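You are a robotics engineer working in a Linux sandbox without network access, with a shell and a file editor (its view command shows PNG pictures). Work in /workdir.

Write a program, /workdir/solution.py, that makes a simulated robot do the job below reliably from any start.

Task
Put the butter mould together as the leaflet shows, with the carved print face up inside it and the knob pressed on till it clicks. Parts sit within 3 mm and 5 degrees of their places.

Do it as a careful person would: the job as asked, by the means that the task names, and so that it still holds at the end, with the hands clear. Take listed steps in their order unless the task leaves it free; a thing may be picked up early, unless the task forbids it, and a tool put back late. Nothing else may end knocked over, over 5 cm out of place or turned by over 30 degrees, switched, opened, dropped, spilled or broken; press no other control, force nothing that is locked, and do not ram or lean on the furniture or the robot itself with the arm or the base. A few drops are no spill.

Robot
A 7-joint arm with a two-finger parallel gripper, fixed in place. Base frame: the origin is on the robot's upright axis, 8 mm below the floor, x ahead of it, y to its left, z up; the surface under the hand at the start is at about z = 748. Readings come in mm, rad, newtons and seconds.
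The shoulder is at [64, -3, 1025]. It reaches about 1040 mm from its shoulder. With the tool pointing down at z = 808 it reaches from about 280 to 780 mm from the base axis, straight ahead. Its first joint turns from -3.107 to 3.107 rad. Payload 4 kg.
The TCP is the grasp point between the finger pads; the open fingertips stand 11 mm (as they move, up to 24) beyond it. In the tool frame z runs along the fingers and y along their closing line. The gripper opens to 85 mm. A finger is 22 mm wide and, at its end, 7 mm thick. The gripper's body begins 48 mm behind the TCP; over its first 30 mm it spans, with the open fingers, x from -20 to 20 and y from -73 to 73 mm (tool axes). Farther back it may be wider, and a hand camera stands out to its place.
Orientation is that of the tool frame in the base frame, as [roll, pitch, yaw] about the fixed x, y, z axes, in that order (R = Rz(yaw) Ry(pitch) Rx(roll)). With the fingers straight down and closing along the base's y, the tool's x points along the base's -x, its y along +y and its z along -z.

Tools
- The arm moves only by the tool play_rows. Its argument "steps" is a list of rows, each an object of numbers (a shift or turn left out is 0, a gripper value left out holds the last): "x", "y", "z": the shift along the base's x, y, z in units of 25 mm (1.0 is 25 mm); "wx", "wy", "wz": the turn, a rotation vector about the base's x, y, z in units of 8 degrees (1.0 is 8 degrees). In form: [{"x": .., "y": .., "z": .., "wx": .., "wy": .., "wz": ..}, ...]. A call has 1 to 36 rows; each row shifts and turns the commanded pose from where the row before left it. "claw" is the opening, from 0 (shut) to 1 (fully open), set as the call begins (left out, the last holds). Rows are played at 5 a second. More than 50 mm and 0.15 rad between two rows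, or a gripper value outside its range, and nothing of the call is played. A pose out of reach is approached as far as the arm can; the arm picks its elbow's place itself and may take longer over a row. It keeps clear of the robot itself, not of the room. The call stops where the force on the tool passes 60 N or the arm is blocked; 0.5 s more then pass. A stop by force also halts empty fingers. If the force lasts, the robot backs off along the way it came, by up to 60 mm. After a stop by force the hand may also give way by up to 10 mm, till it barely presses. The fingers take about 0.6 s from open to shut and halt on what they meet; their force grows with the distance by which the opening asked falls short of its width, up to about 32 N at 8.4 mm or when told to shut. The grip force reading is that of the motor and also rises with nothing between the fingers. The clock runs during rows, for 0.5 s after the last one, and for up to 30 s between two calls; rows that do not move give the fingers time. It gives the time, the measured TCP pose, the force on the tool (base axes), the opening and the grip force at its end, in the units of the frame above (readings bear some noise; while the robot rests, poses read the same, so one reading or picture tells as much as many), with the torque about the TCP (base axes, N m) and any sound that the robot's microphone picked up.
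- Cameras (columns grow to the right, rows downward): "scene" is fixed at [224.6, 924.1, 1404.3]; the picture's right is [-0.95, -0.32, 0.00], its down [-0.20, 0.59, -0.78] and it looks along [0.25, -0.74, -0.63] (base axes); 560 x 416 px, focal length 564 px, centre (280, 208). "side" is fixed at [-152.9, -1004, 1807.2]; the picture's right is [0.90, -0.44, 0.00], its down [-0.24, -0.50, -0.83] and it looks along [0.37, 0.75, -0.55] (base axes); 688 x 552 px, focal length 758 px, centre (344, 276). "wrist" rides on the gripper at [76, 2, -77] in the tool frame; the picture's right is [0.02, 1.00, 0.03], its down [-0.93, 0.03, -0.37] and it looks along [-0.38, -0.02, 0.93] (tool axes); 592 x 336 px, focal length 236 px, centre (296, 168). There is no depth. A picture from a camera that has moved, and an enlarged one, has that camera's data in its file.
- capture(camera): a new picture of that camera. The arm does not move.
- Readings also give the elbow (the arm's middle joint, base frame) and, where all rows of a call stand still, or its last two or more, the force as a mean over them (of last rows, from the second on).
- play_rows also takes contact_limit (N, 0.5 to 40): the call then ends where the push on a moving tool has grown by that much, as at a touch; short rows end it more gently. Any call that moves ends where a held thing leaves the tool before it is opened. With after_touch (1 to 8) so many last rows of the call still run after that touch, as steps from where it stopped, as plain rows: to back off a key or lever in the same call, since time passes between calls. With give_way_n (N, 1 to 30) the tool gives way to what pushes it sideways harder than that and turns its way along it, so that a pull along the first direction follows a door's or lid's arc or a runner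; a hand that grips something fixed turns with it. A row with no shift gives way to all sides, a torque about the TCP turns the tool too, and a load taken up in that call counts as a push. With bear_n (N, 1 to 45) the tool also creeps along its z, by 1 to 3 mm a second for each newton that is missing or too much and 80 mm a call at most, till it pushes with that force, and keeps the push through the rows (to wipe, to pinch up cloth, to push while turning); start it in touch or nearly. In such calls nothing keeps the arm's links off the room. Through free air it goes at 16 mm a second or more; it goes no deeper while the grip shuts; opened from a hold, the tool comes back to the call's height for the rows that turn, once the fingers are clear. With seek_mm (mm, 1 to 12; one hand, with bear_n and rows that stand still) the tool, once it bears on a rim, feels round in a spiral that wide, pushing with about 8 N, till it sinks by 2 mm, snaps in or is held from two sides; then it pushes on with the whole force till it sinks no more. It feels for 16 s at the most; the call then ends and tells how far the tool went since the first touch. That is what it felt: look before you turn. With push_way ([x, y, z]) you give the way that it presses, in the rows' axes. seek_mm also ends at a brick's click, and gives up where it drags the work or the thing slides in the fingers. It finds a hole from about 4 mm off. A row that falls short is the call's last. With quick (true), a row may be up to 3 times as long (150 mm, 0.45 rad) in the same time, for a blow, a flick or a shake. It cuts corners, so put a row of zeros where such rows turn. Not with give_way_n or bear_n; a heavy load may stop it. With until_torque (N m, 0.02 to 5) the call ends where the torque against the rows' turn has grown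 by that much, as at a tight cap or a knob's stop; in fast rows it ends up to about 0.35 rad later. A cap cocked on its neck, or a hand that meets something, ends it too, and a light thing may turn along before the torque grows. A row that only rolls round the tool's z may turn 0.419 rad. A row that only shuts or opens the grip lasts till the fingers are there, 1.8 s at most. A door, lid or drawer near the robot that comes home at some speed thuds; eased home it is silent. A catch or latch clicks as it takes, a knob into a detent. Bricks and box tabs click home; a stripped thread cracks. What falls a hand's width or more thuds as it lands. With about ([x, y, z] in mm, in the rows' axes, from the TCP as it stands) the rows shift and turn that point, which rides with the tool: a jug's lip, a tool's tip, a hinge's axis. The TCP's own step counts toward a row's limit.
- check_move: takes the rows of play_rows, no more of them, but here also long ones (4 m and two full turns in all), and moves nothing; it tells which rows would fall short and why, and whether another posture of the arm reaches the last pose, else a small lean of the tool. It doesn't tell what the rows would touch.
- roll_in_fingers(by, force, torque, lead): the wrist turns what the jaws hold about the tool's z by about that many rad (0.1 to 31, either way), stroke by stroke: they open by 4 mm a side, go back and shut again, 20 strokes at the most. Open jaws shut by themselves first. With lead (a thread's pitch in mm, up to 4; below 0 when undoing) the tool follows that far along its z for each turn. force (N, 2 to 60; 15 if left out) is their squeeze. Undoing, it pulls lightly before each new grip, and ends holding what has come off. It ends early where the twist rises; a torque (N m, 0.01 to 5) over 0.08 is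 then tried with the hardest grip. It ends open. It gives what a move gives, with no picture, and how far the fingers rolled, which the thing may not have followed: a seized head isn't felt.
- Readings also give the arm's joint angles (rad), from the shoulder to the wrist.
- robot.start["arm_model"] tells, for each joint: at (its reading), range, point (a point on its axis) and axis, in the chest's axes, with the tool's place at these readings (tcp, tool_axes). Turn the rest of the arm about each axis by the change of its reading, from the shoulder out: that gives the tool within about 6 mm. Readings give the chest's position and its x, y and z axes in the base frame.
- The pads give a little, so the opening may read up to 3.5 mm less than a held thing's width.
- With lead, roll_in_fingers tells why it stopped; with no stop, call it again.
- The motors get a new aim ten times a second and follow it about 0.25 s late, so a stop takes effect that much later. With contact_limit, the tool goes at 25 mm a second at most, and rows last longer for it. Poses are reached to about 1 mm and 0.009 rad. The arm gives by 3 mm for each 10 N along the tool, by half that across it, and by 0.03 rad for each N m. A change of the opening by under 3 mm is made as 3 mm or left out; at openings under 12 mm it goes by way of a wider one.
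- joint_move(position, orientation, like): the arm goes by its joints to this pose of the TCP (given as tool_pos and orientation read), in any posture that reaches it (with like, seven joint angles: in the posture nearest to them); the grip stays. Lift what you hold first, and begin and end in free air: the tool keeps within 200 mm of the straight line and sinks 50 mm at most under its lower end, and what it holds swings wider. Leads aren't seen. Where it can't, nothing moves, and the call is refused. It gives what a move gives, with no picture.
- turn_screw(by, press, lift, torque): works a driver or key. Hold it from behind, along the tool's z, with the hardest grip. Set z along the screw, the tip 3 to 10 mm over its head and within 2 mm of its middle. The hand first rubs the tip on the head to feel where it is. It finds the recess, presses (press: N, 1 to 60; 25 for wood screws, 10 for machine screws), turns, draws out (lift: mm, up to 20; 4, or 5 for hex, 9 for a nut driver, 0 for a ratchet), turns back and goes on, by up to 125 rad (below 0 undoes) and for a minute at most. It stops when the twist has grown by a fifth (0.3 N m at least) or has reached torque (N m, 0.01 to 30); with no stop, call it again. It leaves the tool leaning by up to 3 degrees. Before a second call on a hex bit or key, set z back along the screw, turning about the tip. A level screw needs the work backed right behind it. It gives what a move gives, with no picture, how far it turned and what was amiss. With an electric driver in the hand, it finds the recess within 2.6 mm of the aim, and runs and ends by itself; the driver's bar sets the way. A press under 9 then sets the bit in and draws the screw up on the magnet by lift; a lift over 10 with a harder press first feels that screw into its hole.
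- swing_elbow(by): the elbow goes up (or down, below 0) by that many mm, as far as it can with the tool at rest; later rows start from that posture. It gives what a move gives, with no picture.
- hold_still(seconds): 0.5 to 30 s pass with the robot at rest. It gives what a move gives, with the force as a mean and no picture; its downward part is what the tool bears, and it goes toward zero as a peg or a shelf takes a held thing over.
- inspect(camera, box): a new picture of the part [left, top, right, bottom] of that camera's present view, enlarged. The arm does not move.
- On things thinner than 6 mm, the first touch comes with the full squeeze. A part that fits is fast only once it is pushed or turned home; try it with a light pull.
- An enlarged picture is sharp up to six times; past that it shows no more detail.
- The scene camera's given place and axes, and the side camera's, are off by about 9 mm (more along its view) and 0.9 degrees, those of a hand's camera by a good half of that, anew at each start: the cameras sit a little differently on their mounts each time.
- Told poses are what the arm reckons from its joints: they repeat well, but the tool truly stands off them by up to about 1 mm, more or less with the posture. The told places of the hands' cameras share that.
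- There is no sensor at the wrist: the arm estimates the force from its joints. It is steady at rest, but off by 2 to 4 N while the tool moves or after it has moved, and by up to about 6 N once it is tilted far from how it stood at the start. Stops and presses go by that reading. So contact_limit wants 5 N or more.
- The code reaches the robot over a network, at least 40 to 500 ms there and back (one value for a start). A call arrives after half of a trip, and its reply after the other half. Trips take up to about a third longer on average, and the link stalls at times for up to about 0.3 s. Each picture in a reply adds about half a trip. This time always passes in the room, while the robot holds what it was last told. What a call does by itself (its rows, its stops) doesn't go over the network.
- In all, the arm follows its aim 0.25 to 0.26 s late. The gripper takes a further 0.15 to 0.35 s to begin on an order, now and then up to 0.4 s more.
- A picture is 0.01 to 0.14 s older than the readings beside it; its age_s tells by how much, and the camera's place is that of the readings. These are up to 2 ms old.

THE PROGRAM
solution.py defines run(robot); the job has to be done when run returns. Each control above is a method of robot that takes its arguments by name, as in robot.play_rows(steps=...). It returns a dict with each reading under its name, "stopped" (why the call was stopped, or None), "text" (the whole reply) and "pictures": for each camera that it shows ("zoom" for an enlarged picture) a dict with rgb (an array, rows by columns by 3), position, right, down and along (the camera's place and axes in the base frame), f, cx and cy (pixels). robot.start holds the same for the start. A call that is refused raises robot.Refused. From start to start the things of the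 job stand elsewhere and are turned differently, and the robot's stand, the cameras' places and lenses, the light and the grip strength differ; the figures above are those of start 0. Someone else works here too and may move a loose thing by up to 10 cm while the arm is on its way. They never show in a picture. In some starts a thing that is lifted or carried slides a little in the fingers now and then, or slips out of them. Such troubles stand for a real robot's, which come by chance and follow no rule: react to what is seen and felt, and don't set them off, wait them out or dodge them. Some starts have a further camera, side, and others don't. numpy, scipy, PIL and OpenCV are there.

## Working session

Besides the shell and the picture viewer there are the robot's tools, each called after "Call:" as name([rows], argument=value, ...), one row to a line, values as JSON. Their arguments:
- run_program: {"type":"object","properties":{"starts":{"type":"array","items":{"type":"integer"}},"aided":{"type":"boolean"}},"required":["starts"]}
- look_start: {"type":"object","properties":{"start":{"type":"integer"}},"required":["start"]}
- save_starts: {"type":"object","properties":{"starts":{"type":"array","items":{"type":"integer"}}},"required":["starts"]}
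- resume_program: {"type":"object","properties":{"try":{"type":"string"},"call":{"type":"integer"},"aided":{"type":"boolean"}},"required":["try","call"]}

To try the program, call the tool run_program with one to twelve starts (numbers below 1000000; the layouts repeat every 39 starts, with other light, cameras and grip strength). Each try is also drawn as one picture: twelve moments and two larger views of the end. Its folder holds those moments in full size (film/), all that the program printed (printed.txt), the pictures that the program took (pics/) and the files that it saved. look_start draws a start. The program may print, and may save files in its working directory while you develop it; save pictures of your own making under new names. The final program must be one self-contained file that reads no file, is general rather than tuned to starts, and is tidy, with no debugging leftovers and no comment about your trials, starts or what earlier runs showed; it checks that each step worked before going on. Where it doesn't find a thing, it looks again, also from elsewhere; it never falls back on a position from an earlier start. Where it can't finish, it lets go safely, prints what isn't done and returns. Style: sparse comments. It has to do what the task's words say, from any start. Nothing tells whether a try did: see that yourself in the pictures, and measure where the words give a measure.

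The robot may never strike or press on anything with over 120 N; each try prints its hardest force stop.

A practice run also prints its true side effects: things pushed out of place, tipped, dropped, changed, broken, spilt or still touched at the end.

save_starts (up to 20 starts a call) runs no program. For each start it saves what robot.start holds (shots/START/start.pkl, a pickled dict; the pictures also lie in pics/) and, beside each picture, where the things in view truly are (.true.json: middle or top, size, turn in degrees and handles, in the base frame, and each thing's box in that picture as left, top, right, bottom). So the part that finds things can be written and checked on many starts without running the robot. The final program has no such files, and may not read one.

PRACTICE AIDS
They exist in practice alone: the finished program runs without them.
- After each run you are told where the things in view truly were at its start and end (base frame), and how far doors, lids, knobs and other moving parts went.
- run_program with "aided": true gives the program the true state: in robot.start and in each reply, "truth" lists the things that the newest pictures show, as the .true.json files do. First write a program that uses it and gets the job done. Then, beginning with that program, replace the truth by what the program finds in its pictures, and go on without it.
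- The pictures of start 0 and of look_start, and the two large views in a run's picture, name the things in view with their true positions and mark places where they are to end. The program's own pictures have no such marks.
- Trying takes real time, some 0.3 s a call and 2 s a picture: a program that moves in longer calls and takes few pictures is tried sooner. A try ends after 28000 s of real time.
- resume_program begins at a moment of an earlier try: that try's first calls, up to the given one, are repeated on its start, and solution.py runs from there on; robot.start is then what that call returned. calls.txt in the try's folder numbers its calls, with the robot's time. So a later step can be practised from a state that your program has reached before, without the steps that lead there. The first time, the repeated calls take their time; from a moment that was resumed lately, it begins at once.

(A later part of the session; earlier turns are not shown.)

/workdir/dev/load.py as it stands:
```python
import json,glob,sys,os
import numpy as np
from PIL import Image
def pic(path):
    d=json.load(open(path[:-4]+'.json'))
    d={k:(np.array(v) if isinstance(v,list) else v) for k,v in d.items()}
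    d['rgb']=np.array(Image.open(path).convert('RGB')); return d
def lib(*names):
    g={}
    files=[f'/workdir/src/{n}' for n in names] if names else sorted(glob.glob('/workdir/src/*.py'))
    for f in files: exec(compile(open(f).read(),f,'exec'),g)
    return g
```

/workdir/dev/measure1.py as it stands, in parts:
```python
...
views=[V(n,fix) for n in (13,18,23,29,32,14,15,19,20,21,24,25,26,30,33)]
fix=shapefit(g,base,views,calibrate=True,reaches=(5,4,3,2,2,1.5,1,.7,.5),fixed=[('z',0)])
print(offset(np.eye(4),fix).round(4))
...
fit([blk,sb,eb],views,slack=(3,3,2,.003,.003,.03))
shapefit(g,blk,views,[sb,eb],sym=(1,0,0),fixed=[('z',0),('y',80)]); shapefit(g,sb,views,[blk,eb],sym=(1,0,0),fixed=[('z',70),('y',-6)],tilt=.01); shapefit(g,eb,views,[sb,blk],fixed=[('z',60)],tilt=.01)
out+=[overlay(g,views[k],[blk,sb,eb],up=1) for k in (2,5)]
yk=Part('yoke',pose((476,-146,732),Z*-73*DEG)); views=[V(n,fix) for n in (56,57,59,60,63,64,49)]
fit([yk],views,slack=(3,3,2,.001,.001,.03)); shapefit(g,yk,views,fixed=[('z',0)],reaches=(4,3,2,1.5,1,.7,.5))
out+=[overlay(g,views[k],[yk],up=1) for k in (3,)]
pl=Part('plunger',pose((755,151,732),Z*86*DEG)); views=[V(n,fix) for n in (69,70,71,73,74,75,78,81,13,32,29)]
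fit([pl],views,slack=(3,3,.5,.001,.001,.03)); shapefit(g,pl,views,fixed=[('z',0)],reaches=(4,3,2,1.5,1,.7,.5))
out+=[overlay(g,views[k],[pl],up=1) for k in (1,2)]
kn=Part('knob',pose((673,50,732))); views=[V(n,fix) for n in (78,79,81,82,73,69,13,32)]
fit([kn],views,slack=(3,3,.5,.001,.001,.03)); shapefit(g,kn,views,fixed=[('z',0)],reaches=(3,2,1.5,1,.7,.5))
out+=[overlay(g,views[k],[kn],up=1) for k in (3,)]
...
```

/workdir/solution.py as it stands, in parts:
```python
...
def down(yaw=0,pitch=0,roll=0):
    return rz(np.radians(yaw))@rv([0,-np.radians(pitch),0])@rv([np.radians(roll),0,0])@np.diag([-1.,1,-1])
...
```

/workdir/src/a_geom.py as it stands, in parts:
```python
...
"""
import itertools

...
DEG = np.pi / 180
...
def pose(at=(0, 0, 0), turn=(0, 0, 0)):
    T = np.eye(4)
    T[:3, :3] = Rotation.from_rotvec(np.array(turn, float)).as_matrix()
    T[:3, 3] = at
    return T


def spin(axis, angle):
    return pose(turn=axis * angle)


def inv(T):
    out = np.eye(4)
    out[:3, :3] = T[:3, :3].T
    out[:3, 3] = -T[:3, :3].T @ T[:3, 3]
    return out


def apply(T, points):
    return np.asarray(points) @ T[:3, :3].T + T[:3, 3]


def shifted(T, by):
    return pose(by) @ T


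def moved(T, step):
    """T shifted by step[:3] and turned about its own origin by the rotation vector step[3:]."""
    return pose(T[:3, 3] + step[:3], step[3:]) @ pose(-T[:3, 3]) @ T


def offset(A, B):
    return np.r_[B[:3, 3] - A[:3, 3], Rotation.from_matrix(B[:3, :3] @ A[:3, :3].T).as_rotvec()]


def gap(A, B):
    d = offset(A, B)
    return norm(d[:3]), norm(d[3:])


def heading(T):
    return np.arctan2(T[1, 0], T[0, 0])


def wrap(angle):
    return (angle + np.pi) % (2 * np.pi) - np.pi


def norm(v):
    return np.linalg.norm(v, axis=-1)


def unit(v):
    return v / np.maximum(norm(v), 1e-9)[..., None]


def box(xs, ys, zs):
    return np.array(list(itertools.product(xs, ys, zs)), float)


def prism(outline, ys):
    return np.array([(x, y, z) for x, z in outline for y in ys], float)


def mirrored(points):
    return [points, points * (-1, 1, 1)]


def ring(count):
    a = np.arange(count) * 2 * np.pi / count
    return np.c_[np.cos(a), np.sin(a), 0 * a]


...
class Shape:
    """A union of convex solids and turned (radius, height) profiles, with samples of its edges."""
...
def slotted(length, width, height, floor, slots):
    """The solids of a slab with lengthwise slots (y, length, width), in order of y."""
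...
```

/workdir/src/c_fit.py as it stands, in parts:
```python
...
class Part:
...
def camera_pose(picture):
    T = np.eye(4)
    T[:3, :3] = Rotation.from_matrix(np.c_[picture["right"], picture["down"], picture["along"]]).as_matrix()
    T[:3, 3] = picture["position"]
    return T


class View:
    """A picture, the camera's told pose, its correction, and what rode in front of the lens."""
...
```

View /tmp/m.png

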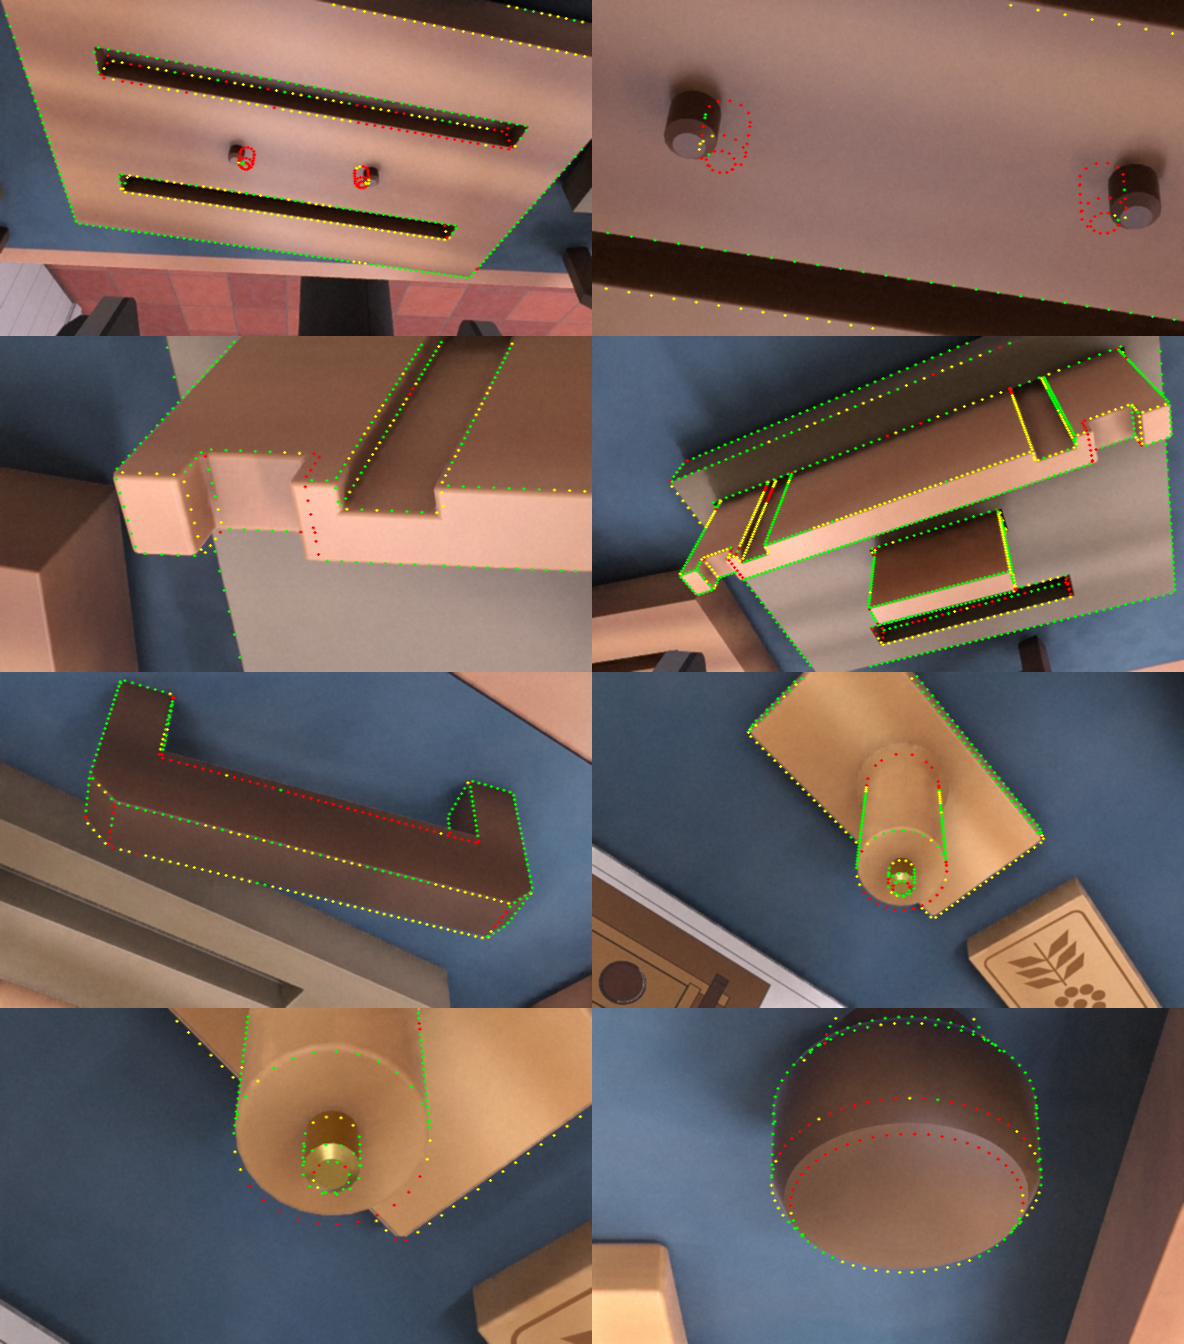

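```bash
cd /workdir; cat > src/b_parts.py <<'E'


# ---------------------------------------------------------------- the parts

BASE_TOP, SLOT_FLOOR, SLOT_Y = 36.0, 26.0, 36.0
BLOCK_TOP, BLOCK_FLOOR = 22.0, 9.0
GROOVE_X, NOTCH_X, NOTCH_FLOOR = 61.0, 81.0, 62.0
PEG = [(4, 36), (4, 42.5), (2.5, 44)]

SHAPES = {
    "base": Shape(slotted(260, 156, BASE_TOP, SLOT_FLOOR, [(-SLOT_Y, 195, 13), (SLOT_Y, 195, 13)]),
                  [((-35, 0, 0), PEG), ((35, 0, 0), PEG)], spacing=4.0),
    "block": Shape(slotted(224, 160, BLOCK_TOP, BLOCK_FLOOR, [(-55, 120, 16), (0, 72, 14), (55, 199, 14)]), spacing=4.0),
    "print": Shape([box((-54, 54), (-29, 29), (0, 16))]),
    "side board": Shape([box((-54.5, 54.5), (-6, 6), (0, 70))]
                        + mirrored(box((54.5, 67.5), (-6, 2), (0, 70)))
                        + mirrored(box((67.5, 73.5), (-6, 6), (0, 70)))
                        + mirrored(box((73.5, 88.5), (-6, 6), (0, NOTCH_FLOOR)))
                        + mirrored(box((88.5, 97), (-6, 6), (0, 70))), spacing=2.0),
    "end board": Shape([box((-33.5, 33.5), (-6, 6), (0, 60))], spacing=2.0),
    "yoke": Shape([prism([(-57, 25), (-57, 41), (-51, 47), (51, 47), (57, 41), (57, 25)], (-7, 7))]
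                  + mirrored(box((43, 57), (-7, 7), (0, 25))), spacing=2.0),
    "plunger": Shape([box((-54, 54), (-29, 29), (0, 12))],
                     [((0, 0, 0), [(14, 12), (14, 76)]), ((0, 0, 0), [(4, 76), (4, 85.5), (2.5, 87)])]),
    "knob": Shape(turned=[((0, 0, 0), [(12, 0), (12, 10)]), ((0, 0, 0), [(18, 10), (21, 14), (21, 27), (18.5, 32)])],
                  spacing=2.0),
}
E
sed -i 's/reaches=(5,4,3,2,2,1.5,1,.7,.5)/reaches=(2,2,1.5,1,.7,.5,.4)/; s/reaches=(4,3,2,1.5,1,.7,.5)/reaches=(1.5,1,1,.7,.5,.4)/; s/reaches=(3,2,1.5,1,.7,.5)/reaches=(1.5,1,1,.7,.5,.4)/' dev/measure1.py; python3 dev/measure1.py
```

```text
base [560.68 112.11 734.07] 83.7 tilt [-0.0006  0.0006] at35:35.35(0.33) r2.5:2.45(0.04) r4:3.96(0.04) x97.5:98.28(0.92) y29.5:29.94(0.28) y42.5:42.69(0.40) y78:78.69(0.73) z0:0.00(0.00) z26:21.93(0.28) z36:33.77(0.36) z42.5:40.42(0.42) z44:42.02(0.43)
[-8.0620e+00  5.0083e+00 -6.8670e+00 -2.8000e-03  1.0400e-02  5.8000e-03]
block [ 609.13 -162.85  733.13] -88.42 tilt [ 0.0007 -0.0001] x36:36.24(0.06) x60:60.28(0.05) x99.5:99.80(0.16) x112:112.64(0.05) y-80:-81.03(0.07) y-63:-63.86(0.07) y-47:-47.92(0.06) y-7:-7.90(0.14) y7:6.43(0.07) y48:48.06(0.16) y62:61.77(0.05) y80:80.00(0.00) z0:0.00(0.00) z9:8.97(0.12) z22:21.31(0.09)
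side board [ 663.95 -161.39  741.44] -87.91 tilt [-0.0013 -0.0014] x54.5:54.88(0.04) x67.5:67.76(0.05) x73.5:73.92(0.06) x88.5:89.02(0.06) x97:97.52(0.06) y-6:-6.00(0.00) y2:1.58(0.04) y6:5.63(0.02) z0:0.82(0.38) z62:62.07(0.06) z70:70.00(0.00)
end board [ 608.82 -163.54  741.31] -89.42 tilt [-0.0081  0.0036] x33.5:33.49(0.03) y6:5.61(0.02) z60:60.00(0.00)
yoke [ 475.66 -145.99  732.76] -73.22 tilt [-0.0007 -0.    ] x43:43.26(0.08) x51:50.62(0.09) x57:57.04(0.06) y7:6.91(0.02) z0:0.00(0.00) z25:24.29(0.13) z41:40.35(0.20) z47:46.20(0.12)
plunger [755.05 150.52 734.25] 85.63 tilt [-0.0001  0.0011] r2.5:2.33(0.05) r4:3.84(0.03) r14:14.00(0.02) x54:54.08(0.05) y29:29.05(0.03) z0:0.00(0.00) z12:10.80(0.11) z76:74.48(0.12) z85.5:84.53(0.14) z87:86.22(0.14)
knob [673.12  48.92 731.47] -0.02 tilt [-0.     -0.0001] r12:11.54(0.20) r18:18.41(0.44) r18.5:19.02(0.03) r21:21.11(0.03) z0:0.00(0.00) z10:10.44(0.49) z14:13.90(0.19) z27:26.71(0.19) z32:30.87(0.16)
```

View /tmp/m.png

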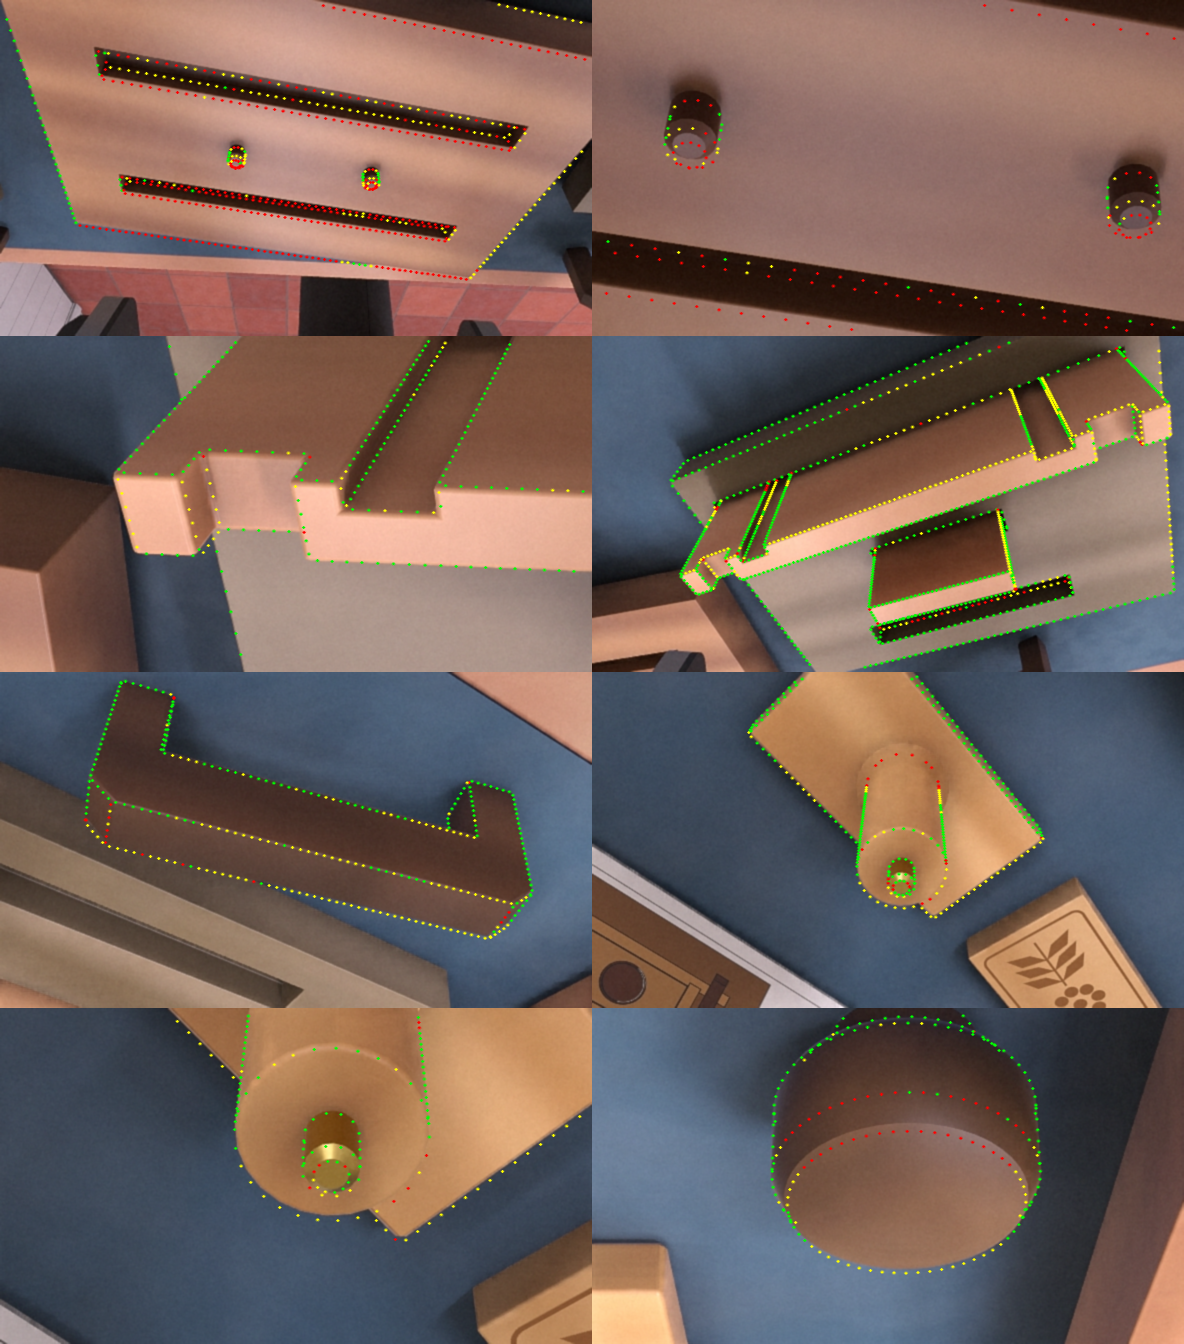

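```bash
cd /workdir; sed -i 's/BASE_TOP, SLOT_FLOOR, SLOT_Y = 36.0, 26.0, 36.0/BASE_TOP, SLOT_FLOOR, SLOT_Y = 36.0, 24.0, 36.0/' src/b_parts.py; sed -i "s/.7,.5,.4),fixed=\[('z',0)\])/.7,.5,.4),fixed=[('z',36),('x',130),('y',78)])/; s/sym=(1,0,0),fixed=\[('z',0),('y',80)\]/sym=(1,1,0),fixed=[('z',22)]/; s/shapefit(g,yk,views,fixed=\[('z',0)\]/shapefit(g,yk,views,fixed=[('z',47)]/; s/shapefit(g,pl,views,fixed=\[('z',0)\]/shapefit(g,pl,views,fixed=[('z',87)]/; s/shapefit(g,kn,views,fixed=\[('z',0)\]/shapefit(g,kn,views,fixed=[('z',32)]/" dev/measure1.py; python3 dev/measure1.py
```

```text
base [560.7  112.11 731.81] 83.69 tilt [-0.0007  0.0007] at35:35.03(0.03) r2.5:2.43(0.03) r4:3.92(0.02) x97.5:97.41(0.06) x130:130.00(0.00) y29.5:29.67(0.01) y42.5:42.31(0.02) y78:78.00(0.00) z0:2.70(0.19) z24:24.23(0.07) z36:36.00(0.00) z42.5:42.59(0.08) z44:44.17(0.09)
[-7.9849e+00  4.5383e+00 -4.7744e+00 -2.8000e-03  1.0400e-02  5.9000e-03]
block [ 608.38 -162.71  731.68] -88.42 tilt [-0.0014  0.0005] x36:36.06(0.06) x60:60.01(0.05) x99.5:99.27(0.16) x112:112.07(0.05) y7:7.03(0.05) y47:47.20(0.04) y48:48.08(0.15) y62:62.10(0.05) y63:63.09(0.04) y80:80.18(0.03) z0:0.82(0.08) z9:9.64(0.08) z22:22.00(0.00)
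side board [ 663.6  -161.18  740.42] -87.9 tilt [-0.0017 -0.0011] x54.5:54.59(0.04) x67.5:67.39(0.05) x73.5:73.53(0.06) x88.5:88.54(0.06) x97:97.01(0.06) y-6:-6.00(0.00) y2:1.55(0.04) y6:5.58(0.02) z0:1.61(0.94) z62:62.11(0.06) z70:70.00(0.00)
end board [ 608.87 -163.21  740.05] -89.46 tilt [-0.0117  0.003 ] x33.5:33.35(0.03) y6:5.59(0.02) z60:60.00(0.00)
yoke [ 475.77 -145.95  731.35] -73.22 tilt [-0.0004 -0.    ] x43:42.91(0.07) x51:50.16(0.11) x57:56.57(0.06) y7:6.87(0.02) z0:1.32(0.14) z25:25.28(0.08) z41:41.28(0.18) z47:47.00(0.00)
plunger [754.87 150.56 732.4 ] 85.63 tilt [-0.0001  0.0013] r2.5:2.33(0.05) r4:3.79(0.03) r14:13.95(0.02) x54:53.88(0.04) y29:28.93(0.03) z0:1.02(0.15) z12:11.81(0.13) z76:75.30(0.13) z85.5:85.26(0.14) z87:87.00(0.00)
knob [672.95  49.29 729.77] -0.03 tilt [-0. -0.] r12:12.26(0.42) r18:18.05(0.46) r18.5:18.90(0.03) r21:20.98(0.03) z0:2.31(0.54) z10:11.48(0.50) z14:14.90(0.12) z27:27.70(0.13) z32:32.00(0.00)
```

```bash
cd /workdir; cat > src/b_parts.py <<'E'


# ---------------------------------------------------------------- the parts

BASE_TOP, SLOT_FLOOR, SLOT_Y = 36.0, 24.0, 36.0
BLOCK_TOP, BLOCK_FLOOR = 22.0, 9.0
GROOVE_X, NOTCH_X, NOTCH_FLOOR = 61.0, 81.0, 62.0
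PEG = [(4, 36), (4, 42.5), (2.5, 44)]

SHAPES = {
    "base": Shape(slotted(260, 156, BASE_TOP, SLOT_FLOOR, [(-SLOT_Y, 194.8, 12.7), (SLOT_Y, 194.8, 12.7)]),
                  [((-35, 0, 0), PEG), ((35, 0, 0), PEG)], spacing=4.0),
    "block": Shape(slotted(224, 160, BLOCK_TOP, BLOCK_FLOOR, [(-55, 120, 16), (0, 72, 14), (55, 199, 14)]), spacing=4.0),
    "print": Shape([box((-54, 54), (-29, 29), (0, 16))]),
    "side board": Shape([box((-54.6, 54.6), (-6, 6), (0, 70))]
                        + mirrored(box((54.6, 67.4), (-6, 2), (0, 70)))
                        + mirrored(box((67.4, 73.5), (-6, 6), (0, 70)))
                        + mirrored(box((73.5, 88.5), (-6, 6), (0, NOTCH_FLOOR)))
                        + mirrored(box((88.5, 97), (-6, 6), (0, 70))), spacing=2.0),
    "end board": Shape([box((-33.5, 33.5), (-6, 6), (0, 60))], spacing=2.0),
    "yoke": Shape([prism([(-56.7, 25), (-56.7, 41), (-50.5, 47), (50.5, 47), (56.7, 41), (56.7, 25)], (-7, 7))]
                  + mirrored(box((42.7, 56.7), (-7, 7), (0, 25))), spacing=2.0),
    "plunger": Shape([box((-54, 54), (-29, 29), (0, 12))],
                     [((0, 0, 0), [(14, 12), (14, 75.5)]), ((0, 0, 0), [(3.9, 75.5), (3.9, 85.4), (2.4, 87)])]),
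    "knob": Shape(turned=[((0, 0, 0), [(12, 0), (12, 9)]), ((0, 0, 0), [(18, 9), (21, 13), (21, 25.5), (19, 30)])],
                  spacing=2.0),
}
E
cat > src/e_arm.py <<'E'


# ---------------------------------------------------------------- the arm

SHOULDER, WRIST_BACK = np.array([60.0, 0.0, 1025.0]), 309.5
ARM_REACH, ARM_FOLD = 722.0, 270.0
FULL_OPENING = 85.0
DOWN = spin(X, np.pi)


def fingertip(opening):
    """How far the fingertips stand beyond the TCP."""
    return 11 + 0.93 * (np.sqrt(57.15 ** 2 - (opening / 2 - 4.9) ** 2) - 43)


@functools.lru_cache(None)
def hand_shape(opening):
    y, tip = opening / 2, fingertip(opening)
    finger = [np.vstack([box((-11, 11), (y, y + 7), (tip,)), box((-11, 11), (y, y + 14), (tip - 24, tip - 38))]),
              np.vstack([box((-14, 14), (y + 4, y + 19), (tip - 36,)), box((-20, 20), (y + 2, y + 32), (tip - 52,)),
                         box((-20, 20), (8, max(y + 32, 56)), (-85,))])]
    return Shape(finger + [f * (1, -1, 1) for f in finger], spacing=50.0)


WRIST = Shape([box((-31, 31), (-40, 40), (-90, -63)), np.vstack([47 * ring(12) - z * Z for z in (90, 330)])], spacing=50.0)
CAMERA = Shape([box((-24, 24), (-24, 24), (-30, 3))], spacing=50.0)


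def stretch(T):
    return norm(apply(T, -WRIST_BACK * Z) - SHOULDER)


def wrist_roll(T):
    """About where the last joint stands at this tool pose with the elbow up."""
    out = apply(T, -WRIST_BACK * Z) - SHOULDER
    return wrap(heading(upright(T)) - np.arctan2(out[1], out[0]))


def upright(T):
    """T turned the shortest way till its z points straight down."""
    axis = np.cross(T[:3, 2], -Z)
    return moved(T, np.r_[0, 0, 0, unit(axis) * np.arctan2(norm(axis), -T[2, 2])])


def leaned_into_reach(T, about=None):
    """T leaned about a point, as little as keeps the wrist neither too far from the shoulder nor too near."""
    about = T[:3, 3] if about is None else about
    axis = unit(np.cross(about - SHOULDER, Z))
    for _ in range(60):
        if ARM_FOLD + 20 < stretch(T) < ARM_REACH - 10:
            break
        T = pose(about, axis * np.sign(stretch(T) - 500) * DEG) @ pose(-about) @ T
    return T


class Arm:
    def __init__(self, robot):
        self.robot = robot
        self.note(robot.start)
        self.mount = inv(self.T) @ camera_pose(robot.start["pictures"]["wrist"])
        self.focal = robot.start["pictures"]["wrist"]["f"]
        self.frame = np.array(robot.start["pictures"]["wrist"]["rgb"].shape[1::-1])
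        self.fix = np.eye(4)

    def note(self, reply):
        self.reply = reply
        self.T = pose(reply["tool_pos"], Rotation.from_euler("xyz", reply["orientation"]).as_rotvec())
        self.opening = reply["opening"]
        self.force = np.array(reply["wrist_force"])
        return reply

    @property
    def lens(self):
        return self.mount @ self.fix

    def hand(self, T=None, opening=None):
        T = self.T if T is None else T
        opening = self.opening if opening is None else opening
        return [Part("fingers", T, hand_shape(2 * round(min(opening, 86) / 2))), Part("wrist", T, WRIST),
                Part("camera", T @ self.lens, CAMERA)]

    def play(self, steps, rest=1, **options):
        rows = [dict(zip(("x", "y", "z", "wx", "wy", "wz"), map(float, np.r_[s[:3] / 25, s[3:] / (8 * DEG)])))
                for s in steps] + [{}] * rest
        for i in range(0, len(rows), 36):
            if self.note(self.robot.play_rows(steps=rows[i:i + 36], **options))["stopped"]:
                break
        return self.reply

    def follow(self, path, **options):
        return self.play([offset(a, b) for a, b in zip([self.T] + path, path)], **options)

    def line(self, goal, pace=35.0, start=None):
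        start = self.T if start is None else start
        d = offset(start, goal)
        n = int(max(norm(d[:3]) / pace, norm(d[3:]) / 0.12)) + 1
        return [moved(start, d * (i + 1) / n) for i in range(n)]

    def go(self, goal, pace=35.0, **options):
        return self.follow(self.line(goal, pace), **options)

    def claw(self, opening, rest=1):
        return self.play([], rest, claw=float(np.clip(opening / FULL_OPENING, 0, 1)))

    def route(self, goal, height):
        """Up to the height, across with the wrist rolling the way its joint allows, and down to the goal."""
        def above(T):
            return shifted(T, max(0.0, height - T[2, 3]) * Z)

        a, b = above(self.T), above(goal)
        turn = wrap(heading(upright(b)) - heading(upright(a)))
        roll = self.reply["joint angles"][6]
        turn += 2 * np.pi * round((wrist_roll(b) - roll - turn) / (2 * np.pi))
        lean_a, lean_b = offset(upright(a), a)[3:], offset(upright(b), b)[3:]
        shift = b[:3, 3] - a[:3, 3]
        n = int(max(norm(shift) / 35, (abs(turn) + norm(lean_b - lean_a)) / 0.12)) + 1
        across = [moved(moved(upright(a), np.r_[shift * s, 0, 0, turn * s]), np.r_[0, 0, 0, lean_a + (lean_b - lean_a) * s])
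                  for s in np.arange(1, n + 1) / n]
        path = [T if stretch(T) < ARM_REACH else leaned_into_reach(T)
                for T in self.line(a) + across + self.line(goal, start=b)[:-1]] + [goal]
        return [T for p, q in zip([self.T] + path, path) if max(gap(p, q)) > 1e-6 for T in self.line(q, 40.0, p)]

    def picture(self, points=None, margin=10.0, screens=()):
        """A view of the hand camera, enlarged round the points if that shows them better."""
        picture = None
        if points is not None:
            local = apply(inv(self.T @ self.lens), points)
            depth = np.maximum(local[:, 2:], 20)
            uv, pad = self.frame / 2 + self.focal * local[:, :2] / depth, self.focal * margin / depth
            lo, hi = np.clip((uv - pad).min(0), 0, self.frame), np.clip((uv + pad).max(0), 0, self.frame)
            share = max(((hi - lo) / self.frame).max(), 1 / 6)
            if share < 0.9:
                half = share * self.frame / 2
                centre = np.clip((lo + hi) / 2, half, self.frame - half)
                frame = [int(v) for v in np.round(np.r_[centre - half, centre + half])]
                picture = self.robot.inspect(camera="wrist", box=frame)["pictures"]["zoom"]
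        picture = picture or self.robot.capture(camera="wrist")["pictures"]["wrist"]
        return View(picture, self.fix, self.hand()[:2] + list(screens))

    def viewpoint(self, target, distance, yaw, lean=(0.0, 0.0), rise=8 * DEG):
        """A tool pose whose camera has the target a little above the middle of its picture."""
        T = spin(Z, yaw) @ pose(turn=(lean[0], -lean[1], 0)) @ DOWN
        ray = apply(T @ self.lens, distance * np.array([0, -np.sin(rise), np.cos(rise)]))
        return leaned_into_reach(shifted(T, target - ray), np.asarray(target, float))
E
sed -i 's/^import itertools/import functools\nimport itertools/' src/a_geom.py
cat > dev/exp_collect.py <<'E'

import pickle
def run(robot):
    arm=Arm(robot); log=[]
    def to(T,h):
        r=arm.follow(arm.route(T,h),rest=2); print(r['time_s'],offset(T,arm.T).round(3),r['joint angles'],round(wrist_roll(T),2),r['stopped'])
    def shot(tag,pts=None):
        v=arm.picture(pts); log.append((tag,v.told,arm.T,arm.opening))
    base=[t for t in robot.start['truth'] if t['name']=='mould base'][0]
    arm.claw(0)
    st=[(430,-150),(640,-150),(640,150),(620,450),(430,450),(430,150)]
    if arm.T[1,3]>150: st=[st[i] for i in(4,3,2,1,0,5)]
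    for x,y in st:
        to(arm.viewpoint(np.array([x,y,740.]),390,0,(0,20*DEG),2*DEG),1000); shot('over')
    B=Part('base',pose(np.add(base['centre'],(0,0,-22)),Z*base['yaw']*DEG))
    az=np.arctan2(B.T[1,3],B.T[0,3]-60)
    for yaw,lean,d in [(-125,(0,20),230),(-60,(0,-10),230),(0,(0,25),200),(60,(0,-10),230),(125,(0,20),230)]:
        to(arm.viewpoint(apply(B.T,BASE_TOP*Z),d,az+yaw*DEG,np.array(lean)*DEG),890); shot('cal',B.corners)
    pickle.dump((log,arm.mount,robot.start['truth']),open('log.pkl','wb'))
E
cat > dev/build.sh <<'E'
#!/bin/bash
cd /workdir; cat src/*.py $@ > solution.py; python3 -c "import ast;ast.parse(open('/workdir/solution.py').read())"
E
chmod +x dev/build.sh; dev/build.sh dev/exp_collect.py
```

```text
(no output)
```

Call:
run_program(starts=[0,17], aided=true)

```text
start 0: the program ran to its end; ended at 46 s after 23 calls; force stops 0; side effects: none; picture: runs/008_start0/film.png
truly, at the start (base frame, mm): mould base middle [458.0, 288.0, 770.0], turned 7.0 degrees; carved print middle [686.0, 369.0, 756.0], turned 127.0 degrees; side board middle [571.0, 528.0, 792.0], turned 98.0 degrees; end board middle [517.0, 520.0, 787.0], turned -84.0 degrees; dark yoke middle [390.0, 458.0, 771.0], turned 99.0 degrees; side board middle [522.0, -85.0, 792.0], turned -87.0 degrees; end board middle [467.0, -87.0, 787.0], turned 93.0 degrees; dark yoke middle [492.0, 144.0, 771.0], turned -11.0 degrees; butter plunger middle [634.0, -4.0, 791.0], turned -96.0 degrees; plunger knob middle [708.0, 152.0, 764.0], turned 163.0 degrees; draining block middle [467.0, -87.0, 759.0], turned -87.0 degrees
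truly, at the end (base frame, mm): mould base middle [458.0, 288.0, 770.0], turned 7.0 degrees; carved print middle [686.0, 369.0, 756.0], turned 127.0 degrees; side board middle [571.0, 528.0, 792.0], turned 98.0 degrees; end board middle [517.0, 520.0, 787.0], turned -84.0 degrees; dark yoke middle [390.0, 458.0, 771.0], turned 99.0 degrees; side board middle [522.0, -85.0, 792.0], turned -87.0 degrees; end board middle [467.0, -87.0, 787.0], turned 93.0 degrees; dark yoke middle [492.0, 144.0, 771.0], turned -11.0 degrees; butter plunger middle [634.0, -4.0, 791.0], turned -96.0 degrees; plunger knob middle [708.0, 152.0, 764.0], turned 163.0 degrees; draining block middle [517.0, 520.0, 759.0], turned -82.0 degrees; leaflet middle [875.0, 177.0, 881.0], turned -94.0 degrees; draining block middle [467.0, -87.0, 759.0], turned -87.0 degrees
8.5 [-5.640e-01  1.437e+00  1.218e+00 -1.000e-03 -4.000e-03 -3.000e-03] [1.145, -0.593, 1.155, 2.047, 0.618, 1.044, -0.199] 0.62 None
11.3 [ 0.136  0.237 -0.882 -0.     0.002 -0.002] [2.019, -0.686, 1.819, 1.518, 0.75, 1.117, -0.248] 0.35 None
14.4 [-0.364 -0.463  0.418  0.001  0.002  0.004] [2.724, -0.581, 1.99, 1.531, 0.799, 1.14, -0.853] -0.32 None
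17.0 [ 1.09360e+01 -1.58363e+02  5.18000e-01 -0.00000e+00  5.00000e-03
  5.00000e-03] [3.063, -0.913, 1.634, 1.323, 1.244, 1.562, -1.237] -0.83 None
18.1 [ 1.99136e+02 -1.58063e+02  2.18000e-01  3.00000e-03 -4.00000e-03
 -2.00000e-03] [3.061, -0.897, 1.653, 1.339, 1.232, 1.541, -1.253] -1.11 None
20.9 [ 8.360e-01 -6.300e-02  1.218e+00 -1.000e-03  5.000e-03 -3.000e-03] [2.423, -0.7, 1.098, 2.051, 0.96, 1.464, -1.546] -0.58 None
28.2 [-8.080e-01  5.740e-01 -1.602e+00 -2.000e-03 -2.000e-03  1.000e-03] [1.222, 0.925, 0.824, 1.103, -0.332, 1.522, -2.084] -2.42 None
32.4 [ 0.225 -0.38   0.318  0.001 -0.002  0.002] [0.777, 0.616, 0.431, 1.433, -0.387, 1.283, -0.684] -0.95 None
36.8 [-0.032 -0.77  -0.191 -0.001 -0.001  0.002] [0.679, 0.291, 0.079, 2.304, -0.257, 0.113, 0.269] 0.01 None
41.2 [-0.373  0.217 -0.182 -0.003 -0.002 -0.001] [0.764, 0.609, 0.075, 1.401, 0.112, 1.236, 0.929] 0.95 None
45.3 [ 0.133 -0.46   0.498  0.001  0.002 -0.003] [0.243, 0.867, -0.332, 1.045, -0.005, 1.497, 2.313] 2.42 None

start 17: the program ran to its end; ended at 50 s after 23 calls; force stops 0; side effects: none; picture: runs/008_start17/film.png
truly, at the start (base frame, mm): mould base middle [439.0, 158.0, 769.0], turned -73.0 degrees; carved print middle [647.0, 200.0, 755.0], turned 85.0 degrees; side board middle [452.0, 474.0, 791.0], turned 97.0 degrees; end board middle [398.0, 467.0, 786.0], turned 97.0 degrees; dark yoke middle [568.0, 338.0, 771.0], turned -88.0 degrees; side board middle [486.0, -145.0, 791.0], turned -90.0 degrees; end board middle [431.0, -145.0, 786.0], turned 90.0 degrees; dark yoke middle [308.0, -110.0, 754.0], turned 99.0 degrees; butter plunger middle [572.0, -54.0, 791.0], turned 73.0 degrees; plunger knob middle [633.0, 104.0, 763.0], turned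 -127.0 degrees; draining block middle [431.0, -145.0, 758.0], turned -90.0 degrees; draining block middle [398.0, 467.0, 758.0], turned -83.0 degrees
truly, at the end (base frame, mm): mould base middle [439.0, 158.0, 769.0], turned -73.0 degrees; carved print middle [647.0, 200.0, 755.0], turned 85.0 degrees; side board middle [452.0, 474.0, 791.0], turned 97.0 degrees; end board middle [398.0, 467.0, 786.0], turned 97.0 degrees; dark yoke middle [568.0, 338.0, 771.0], turned -88.0 degrees; side board middle [486.0, -145.0, 791.0], turned -90.0 degrees; end board middle [431.0, -145.0, 786.0], turned 90.0 degrees; dark yoke middle [308.0, -110.0, 754.0], turned 99.0 degrees; butter plunger middle [572.0, -54.0, 791.0], turned 73.0 degrees; plunger knob middle [633.0, 104.0, 763.0], turned -127.0 degrees; draining block middle [431.0, -145.0, 758.0], turned -90.0 degrees; leaflet middle [818.0, 249.0, 880.0], turned -89.0 degrees; draining block middle [398.0, 467.0, 758.0], turned -83.0 degrees
8.7 [ 1.970e-01  1.046e+00 -8.100e-01  1.000e-03 -2.000e-03 -4.000e-03] [-0.932, 0.03, -0.394, 1.97, -0.22, 0.852, 0.658] 0.54 None
11.7 [ 0.797  0.246 -0.41  -0.001  0.    -0.001] [-0.574, 0.49, -0.41, 1.386, 0.133, 0.962, 0.182] 0.32 None
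15.3 [-0.603  0.246 -0.21  -0.002  0.002  0.006] [0.082, 0.476, -0.358, 1.396, 0.344, 0.99, -0.515] -0.31 None
18.8 [-5.03e-01 -5.54e-01 -1.21e+00 -1.00e-03  2.00e-03 -4.00e-03] [0.705, 0.862, -0.272, 0.681, 0.475, 1.398, -0.897] -0.79 None
21.8 [ 9.70e-02  1.46e-01  1.19e+00 -1.00e-03  2.00e-03 -1.00e-03] [0.885, 0.539, -0.297, 1.278, 0.496, 1.229, -1.276] -1.06 None
25.3 [ 0.597  0.246  0.09   0.001 -0.002 -0.001] [0.349, 0.017, -0.178, 1.976, 0.234, 0.855, -0.656] -0.53 None
31.1 [-7.84e-01  5.70e-01 -1.40e+00 -4.00e-03 -1.00e-03  2.00e-03] [0.703, 0.635, 0.091, 1.482, 0.187, 1.295, -2.485] -2.43 None
35.6 [-0.494 -0.693  0.758  0.005  0.001  0.001] [0.042, 0.49, -0.305, 1.688, -0.007, 1.082, -0.969] -0.91 None
40.2 [-1.013e+00  5.100e-02 -3.010e-01 -1.000e-03 -2.000e-03  2.000e-03] [0.066, 0.223, -0.38, 2.372, 0.415, 0.229, -0.414] -0.0 None
44.7 [-0.065 -0.156  0.058  0.001 -0.002 -0.001] [0.068, 0.572, -0.709, 1.681, 0.515, 1.194, 0.487] 0.91 None
49.2 [ 0.954  0.26  -0.5   -0.002 -0.006  0.001] [-0.421, 0.927, -1.129, 1.457, 0.508, 1.386, 1.873] 2.44 None
```

```bash
cd /workdir; cat > dev/exp.py <<'E'

def run(robot):
    arm=Arm(robot)
    def say(tag,T=None):
        r=arm.reply; print(tag,r['time_s'],np.array2string(offset(T,arm.T),precision=3,suppress_small=True) if T is not None else '',r['joint angles'],r['elbow'],r['stopped'],r['wrist_force'])
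    T=pose((480,100,1000))@DOWN
    arm.note(robot.joint_move(position=[480,100,1000],orientation=[np.pi,0,0],like=[0.2,0.4,0,1.5,0,1.2,-0.2])); say('jm',T)
    for k,(x,y,z,yaw) in enumerate([(500,-150,900,90),(520,450,900,-80),(350,0,900,100),(600,200,880,0)]):
        T=pose((x,y,z),Z*yaw*DEG)@DOWN
        arm.follow(arm.route(T,930),rest=1); say('route',T)
        arm.note(robot.swing_elbow(by=150)); say('swing',T)
        for i in range(3):
            arm.go(T); say('fix',T)
        for d in ((0.3,0,0),(0.3,0.3,0),(0.3,0.3,-20),(0.3,0.3,-25)):
            G=shifted(T,d); arm.go(G,pace=5); say('small',G)
        arm.play([],3); say('rest',G)
E
dev/build.sh dev/exp.py
```

```text
(no output)
```

Call:
run_program(starts=[2])

```text
start 2: the program ran to its end; ended at 68 s after 41 calls; force stops 0; side effects: none; picture: runs/009_start2/film.png
truly, at the start (base frame, mm): mould base middle [497.0, 197.0, 770.0], turned -86.0 degrees; carved print middle [651.0, 402.0, 756.0], turned -92.0 degrees; side board middle [544.0, 478.0, 792.0], turned 88.0 degrees; end board middle [489.0, 479.0, 787.0], turned 88.0 degrees; dark yoke middle [349.0, 526.0, 771.0], turned -91.0 degrees; side board middle [616.0, -123.0, 792.0], turned -84.0 degrees; end board middle [562.0, -129.0, 787.0], turned 96.0 degrees; dark yoke middle [408.0, -114.0, 771.0], turned 68.0 degrees; butter plunger middle [645.0, 136.0, 791.0], turned 91.0 degrees; plunger knob middle [402.0, 19.0, 764.0], turned 140.0 degrees; draining block middle [562.0, -129.0, 759.0], turned -84.0 degrees
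truly, at the end (base frame, mm): mould base middle [497.0, 197.0, 770.0], turned -86.0 degrees; carved print middle [651.0, 402.0, 756.0], turned -92.0 degrees; side board middle [544.0, 478.0, 792.0], turned 88.0 degrees; end board middle [489.0, 479.0, 787.0], turned 88.0 degrees; dark yoke middle [349.0, 526.0, 771.0], turned -91.0 degrees; side board middle [616.0, -123.0, 792.0], turned -84.0 degrees; end board middle [562.0, -129.0, 787.0], turned 96.0 degrees; dark yoke middle [408.0, -114.0, 771.0], turned 68.0 degrees; butter plunger middle [645.0, 136.0, 791.0], turned 91.0 degrees; plunger knob middle [402.0, 19.0, 764.0], turned 140.0 degrees; leaflet middle [874.0, 174.0, 880.0], turned -83.0 degrees; draining block middle [489.0, 479.0, 759.0], turned -92.0 degrees; draining block middle [562.0, -129.0, 759.0], turned -84.0 degrees
.056, 0.756, 1.682] [135.2, -19.9, 1438.1] None [-0.7, 0.6, 0.1]
fix 47.9 [ 0.     0.3   -0.8    0.    -0.    -0.003] [-0.183, 0.19, -0.206, 2.204, 0.056, 0.752, 1.681] [136.0, -20.2, 1438.0] None [-0.5, 0.3, -0.9]
small 48.9 [-0.4   -0.3    0.5   -0.     0.002  0.006] [-0.187, 0.188, -0.208, 2.201, 0.056, 0.757, 1.693] [135.1, -19.9, 1437.9] None [-1.1, 0.0, -0.4]
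small 49.8 [ 0.6    0.1    0.3   -0.     0.002 -0.003] [-0.183, 0.19, -0.208, 2.199, 0.056, 0.757, 1.681] [136.2, -19.9, 1438.1] None [-1.4, 0.4, -1.0]
small 51.6 [ 0.3    0.    -0.4   -0.     0.002 -0.003] [-0.175, 0.237, -0.202, 2.234, 0.073, 0.677, 1.663] [155.0, -22.1, 1434.0] None [-0.1, 0.1, -1.0]
small 52.5 [-0.2    0.1   -0.7   -0.     0.002  0.006] [-0.175, 0.25, -0.202, 2.244, 0.08, 0.656, 1.665] [160.0, -23.1, 1433.1] None [-0.3, -0.7, -0.4]
rest 53.7 [-0.1    0.1   -0.4   -0.     0.001  0.006] [-0.175, 0.248, -0.202, 2.244, 0.08, 0.656, 1.665] [160.0, -23.1, 1433.1] None [-0.3, -0.6, -0.4]
route 58.2 [ 0.7   -0.3    0.3   -0.004 -0.002 -0.004] [0.421, 0.77, 0.129, 1.253, -0.094, 1.124, -0.291] [330.0, 115.0, 1326.0] None [-0.9, 1.0, -0.6]
swing 59.1 [ 0.6   -0.3    0.6   -0.004 -0.002 -0.004] [0.421, 0.77, 0.129, 1.253, -0.094, 1.124, -0.291] [330.0, 115.0, 1326.0] None [-0.9, 1.1, -0.7]
fix 60.0 [ 0.1    0.5   -0.6    0.004  0.002  0.005] [0.415, 0.771, 0.122, 1.253, -0.099, 1.124, -0.278] [330.8, 114.1, 1326.2] None [-0.5, 0.5, -0.3]
fix 61.0 [-0.1   -0.8    0.9   -0.004 -0.004 -0.004] [0.421, 0.768, 0.129, 1.258, -0.094, 1.121, -0.29] [328.9, 115.1, 1327.0] None [-0.3, 0.1, -1.0]
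fix 61.9 [ 0.3    0.4   -0.6    0.004  0.002 -0.003] [0.415, 0.771, 0.126, 1.253, -0.101, 1.124, -0.286] [331.0, 114.0, 1325.8] None [-0.8, -0.2, -1.3]
small 62.9 [-0.1    0.5   -0.4   -0.004 -0.002  0.005] [0.422, 0.77, 0.127, 1.257, -0.093, 1.121, -0.284] [330.0, 115.1, 1326.1] None [-1.0, -0.7, -1.6]
small 63.8 [ 0.3   -0.3    0.5    0.004  0.002 -0.003] [0.415, 0.771, 0.126, 1.251, -0.101, 1.126, -0.284] [331.1, 113.2, 1325.9] None [-0.7, -0.6, -1.1]
small 65.6 [-1.     0.2    0.1   -0.004 -0.     0.004] [0.421, 0.792, 0.124, 1.281, -0.098, 1.075, -0.283] [336.0, 117.0, 1320.3] None [-1.1, 0.1, 0.4]
small 66.7 [ 0.4   -0.5   -0.6   -0.002 -0.     0.002] [0.417, 0.801, 0.122, 1.283, -0.099, 1.065, -0.281] [339.0, 117.9, 1316.9] None [-0.3, -0.5, -0.2]
rest 67.9 [ 0.4   -0.5   -0.4   -0.002 -0.     0.002] [0.417, 0.801, 0.122, 1.283, -0.099, 1.065, -0.281] [339.0, 117.9, 1316.9] None [-0.3, -0.5, -0.1]
```

```bash
cd /workdir; head -22 runs/009_start2/printed.txt | cut -c1-170
```

```text
jm 8.6 [-0.1    0.4    0.5   -0.001 -0.004  0.003] [0.22, 0.333, -0.016, 1.604, 0.005, 1.201, -0.234] [195.1, 24.9, 1421.9] None [-1.0, -0.2, -0.5]
route 12.4 [-0.1   -0.3    0.1   -0.003  0.002 -0.002] [-0.513, 0.538, -0.276, 1.66, 0.175, 0.969, 1.744] [244.1, -110.1, 1386.9] None [-0.8, -0.3, -0.3]
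swing 13.2 [-0.1   -0.2    0.4   -0.003  0.002 -0.002] [-0.513, 0.538, -0.276, 1.66, 0.175, 0.969, 1.744] [244.1, -110.1, 1386.9] None [-0.6, -0.3, -0.1]
fix 14.2 [-0.3   -0.1   -0.7   -0.003  0.002 -0.002] [-0.513, 0.539, -0.276, 1.662, 0.175, 0.967, 1.744] [244.1, -110.1, 1386.9] None [-0.7, 0.4, -0.6]
fix 15.2 [-0.1    0.     0.6    0.002 -0.006 -0.002] [-0.52, 0.534, -0.281, 1.665, 0.169, 0.962, 1.749] [242.0, -111.1, 1388.1] None [-0.8, 0.6, -0.8]
fix 16.1 [ 0.     0.    -0.6   -0.003  0.002  0.007] [-0.513, 0.539, -0.278, 1.66, 0.176, 0.969, 1.749] [244.1, -110.0, 1387.0] None [-1.0, 0.3, -0.1]
small 17.1 [-0.1    0.     0.5   -0.004  0.002 -0.002] [-0.513, 0.538, -0.276, 1.658, 0.175, 0.97, 1.742] [244.1, -110.0, 1387.0] None [-0.9, -0.6, -0.5]
small 18.0 [ 0.1   -0.4    0.     0.009  0.001 -0.004] [-0.524, 0.541, -0.283, 1.656, 0.164, 0.97, 1.756] [244.0, -113.1, 1386.0] None [0.3, 0.2, -0.9]
small 19.8 [ 0.3    0.2   -0.2    0.002 -0.006 -0.002] [-0.513, 0.565, -0.272, 1.691, 0.182, 0.906, 1.738] [251.9, -115.1, 1380.9] None [-0.8, -0.5, -0.3]
small 20.7 [ 0.1   -0.1   -0.2   -0.004  0.002 -0.002] [-0.506, 0.576, -0.267, 1.691, 0.188, 0.902, 1.73] [256.0, -114.8, 1378.9] None [-0.7, 0.4, 0.0]
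rest 21.9 [ 0.1   -0.1   -0.1   -0.004  0.002 -0.002] [-0.506, 0.576, -0.267, 1.691, 0.188, 0.902, 1.73] [256.0, -114.8, 1378.9] None [-0.8, 0.5, -0.1]
route 28.2 [ 0.1    0.6    0.2   -0.003 -0.004  0.003] [0.897, 0.934, 0.328, 0.869, -0.264, 1.37, -2.037] [276.0, 262.0, 1273.0] None [-0.4, 0.6, -1.6]
swing 29.1 [ 0.2    0.5    0.6   -0.001 -0.004  0.003] [0.897, 0.932, 0.328, 0.871, -0.264, 1.37, -2.037] [275.9, 261.0, 1274.0] None [-0.4, 0.4, -1.5]
fix 30.0 [ 0.2    0.2   -0.7    0.005  0.001  0.004] [0.892, 0.93, 0.325, 0.878, -0.269, 1.363, -2.03] [277.0, 259.8, 1274.1] None [0.2, -0.2, -1.0]
fix 31.0 [-0.7   -0.5    0.6   -0.001 -0.006 -0.006] [0.899, 0.929, 0.33, 0.88, -0.264, 1.365, -2.044] [274.9, 261.0, 1275.0] None [-0.3, 0.1, -1.3]
fix 31.9 [ 0.3    0.2   -0.6   -0.006  0.003  0.003] [0.894, 0.941, 0.326, 0.857, -0.264, 1.384, -2.037] [278.2, 262.1, 1271.1] None [-0.6, -0.3, -0.3]
small 32.9 [ 0.    -0.5    0.1    0.002  0.002 -0.002] [0.89, 0.934, 0.326, 0.869, -0.269, 1.374, -2.037] [278.3, 260.1, 1272.9] None [-0.2, 0.0, 0.3]
small 33.8 [ 0.5    0.9   -0.1    0.002  0.002 -0.002] [0.89, 0.937, 0.326, 0.86, -0.269, 1.377, -2.039] [278.0, 261.0, 1272.2] None [-0.7, 0.8, 0.4]
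small 35.4 [-0.1   -0.1   -0.2    0.001  0.004 -0.002] [0.894, 0.949, 0.323, 0.902, -0.272, 1.325, -2.032] [279.9, 264.0, 1268.1] None [-0.7, 0.0, -0.8]
small 36.3 [-0.6   -0.2    0.6    0.001 -0.005  0.003] [0.901, 0.948, 0.325, 0.922, -0.269, 1.302, -2.028] [278.0, 264.9, 1269.0] None [-0.9, -1.1, -0.5]
rest 37.5 [-0.5   -0.1    0.6    0.001 -0.005  0.003] [0.901, 0.948, 0.325, 0.922, -0.269, 1.302, -2.028] [278.0, 264.9, 1269.0] None [-0.8, -1.1, -0.5]
route 44.2 [-0.4   -1.5    0.2    0.002  0.007  0.002] [-0.19, 0.192, -0.206, 2.199, 0.054, 0.763, 1.696] [136.8, -19.9, 1437.9] None [-0.6, -1.2, 0.2]
```

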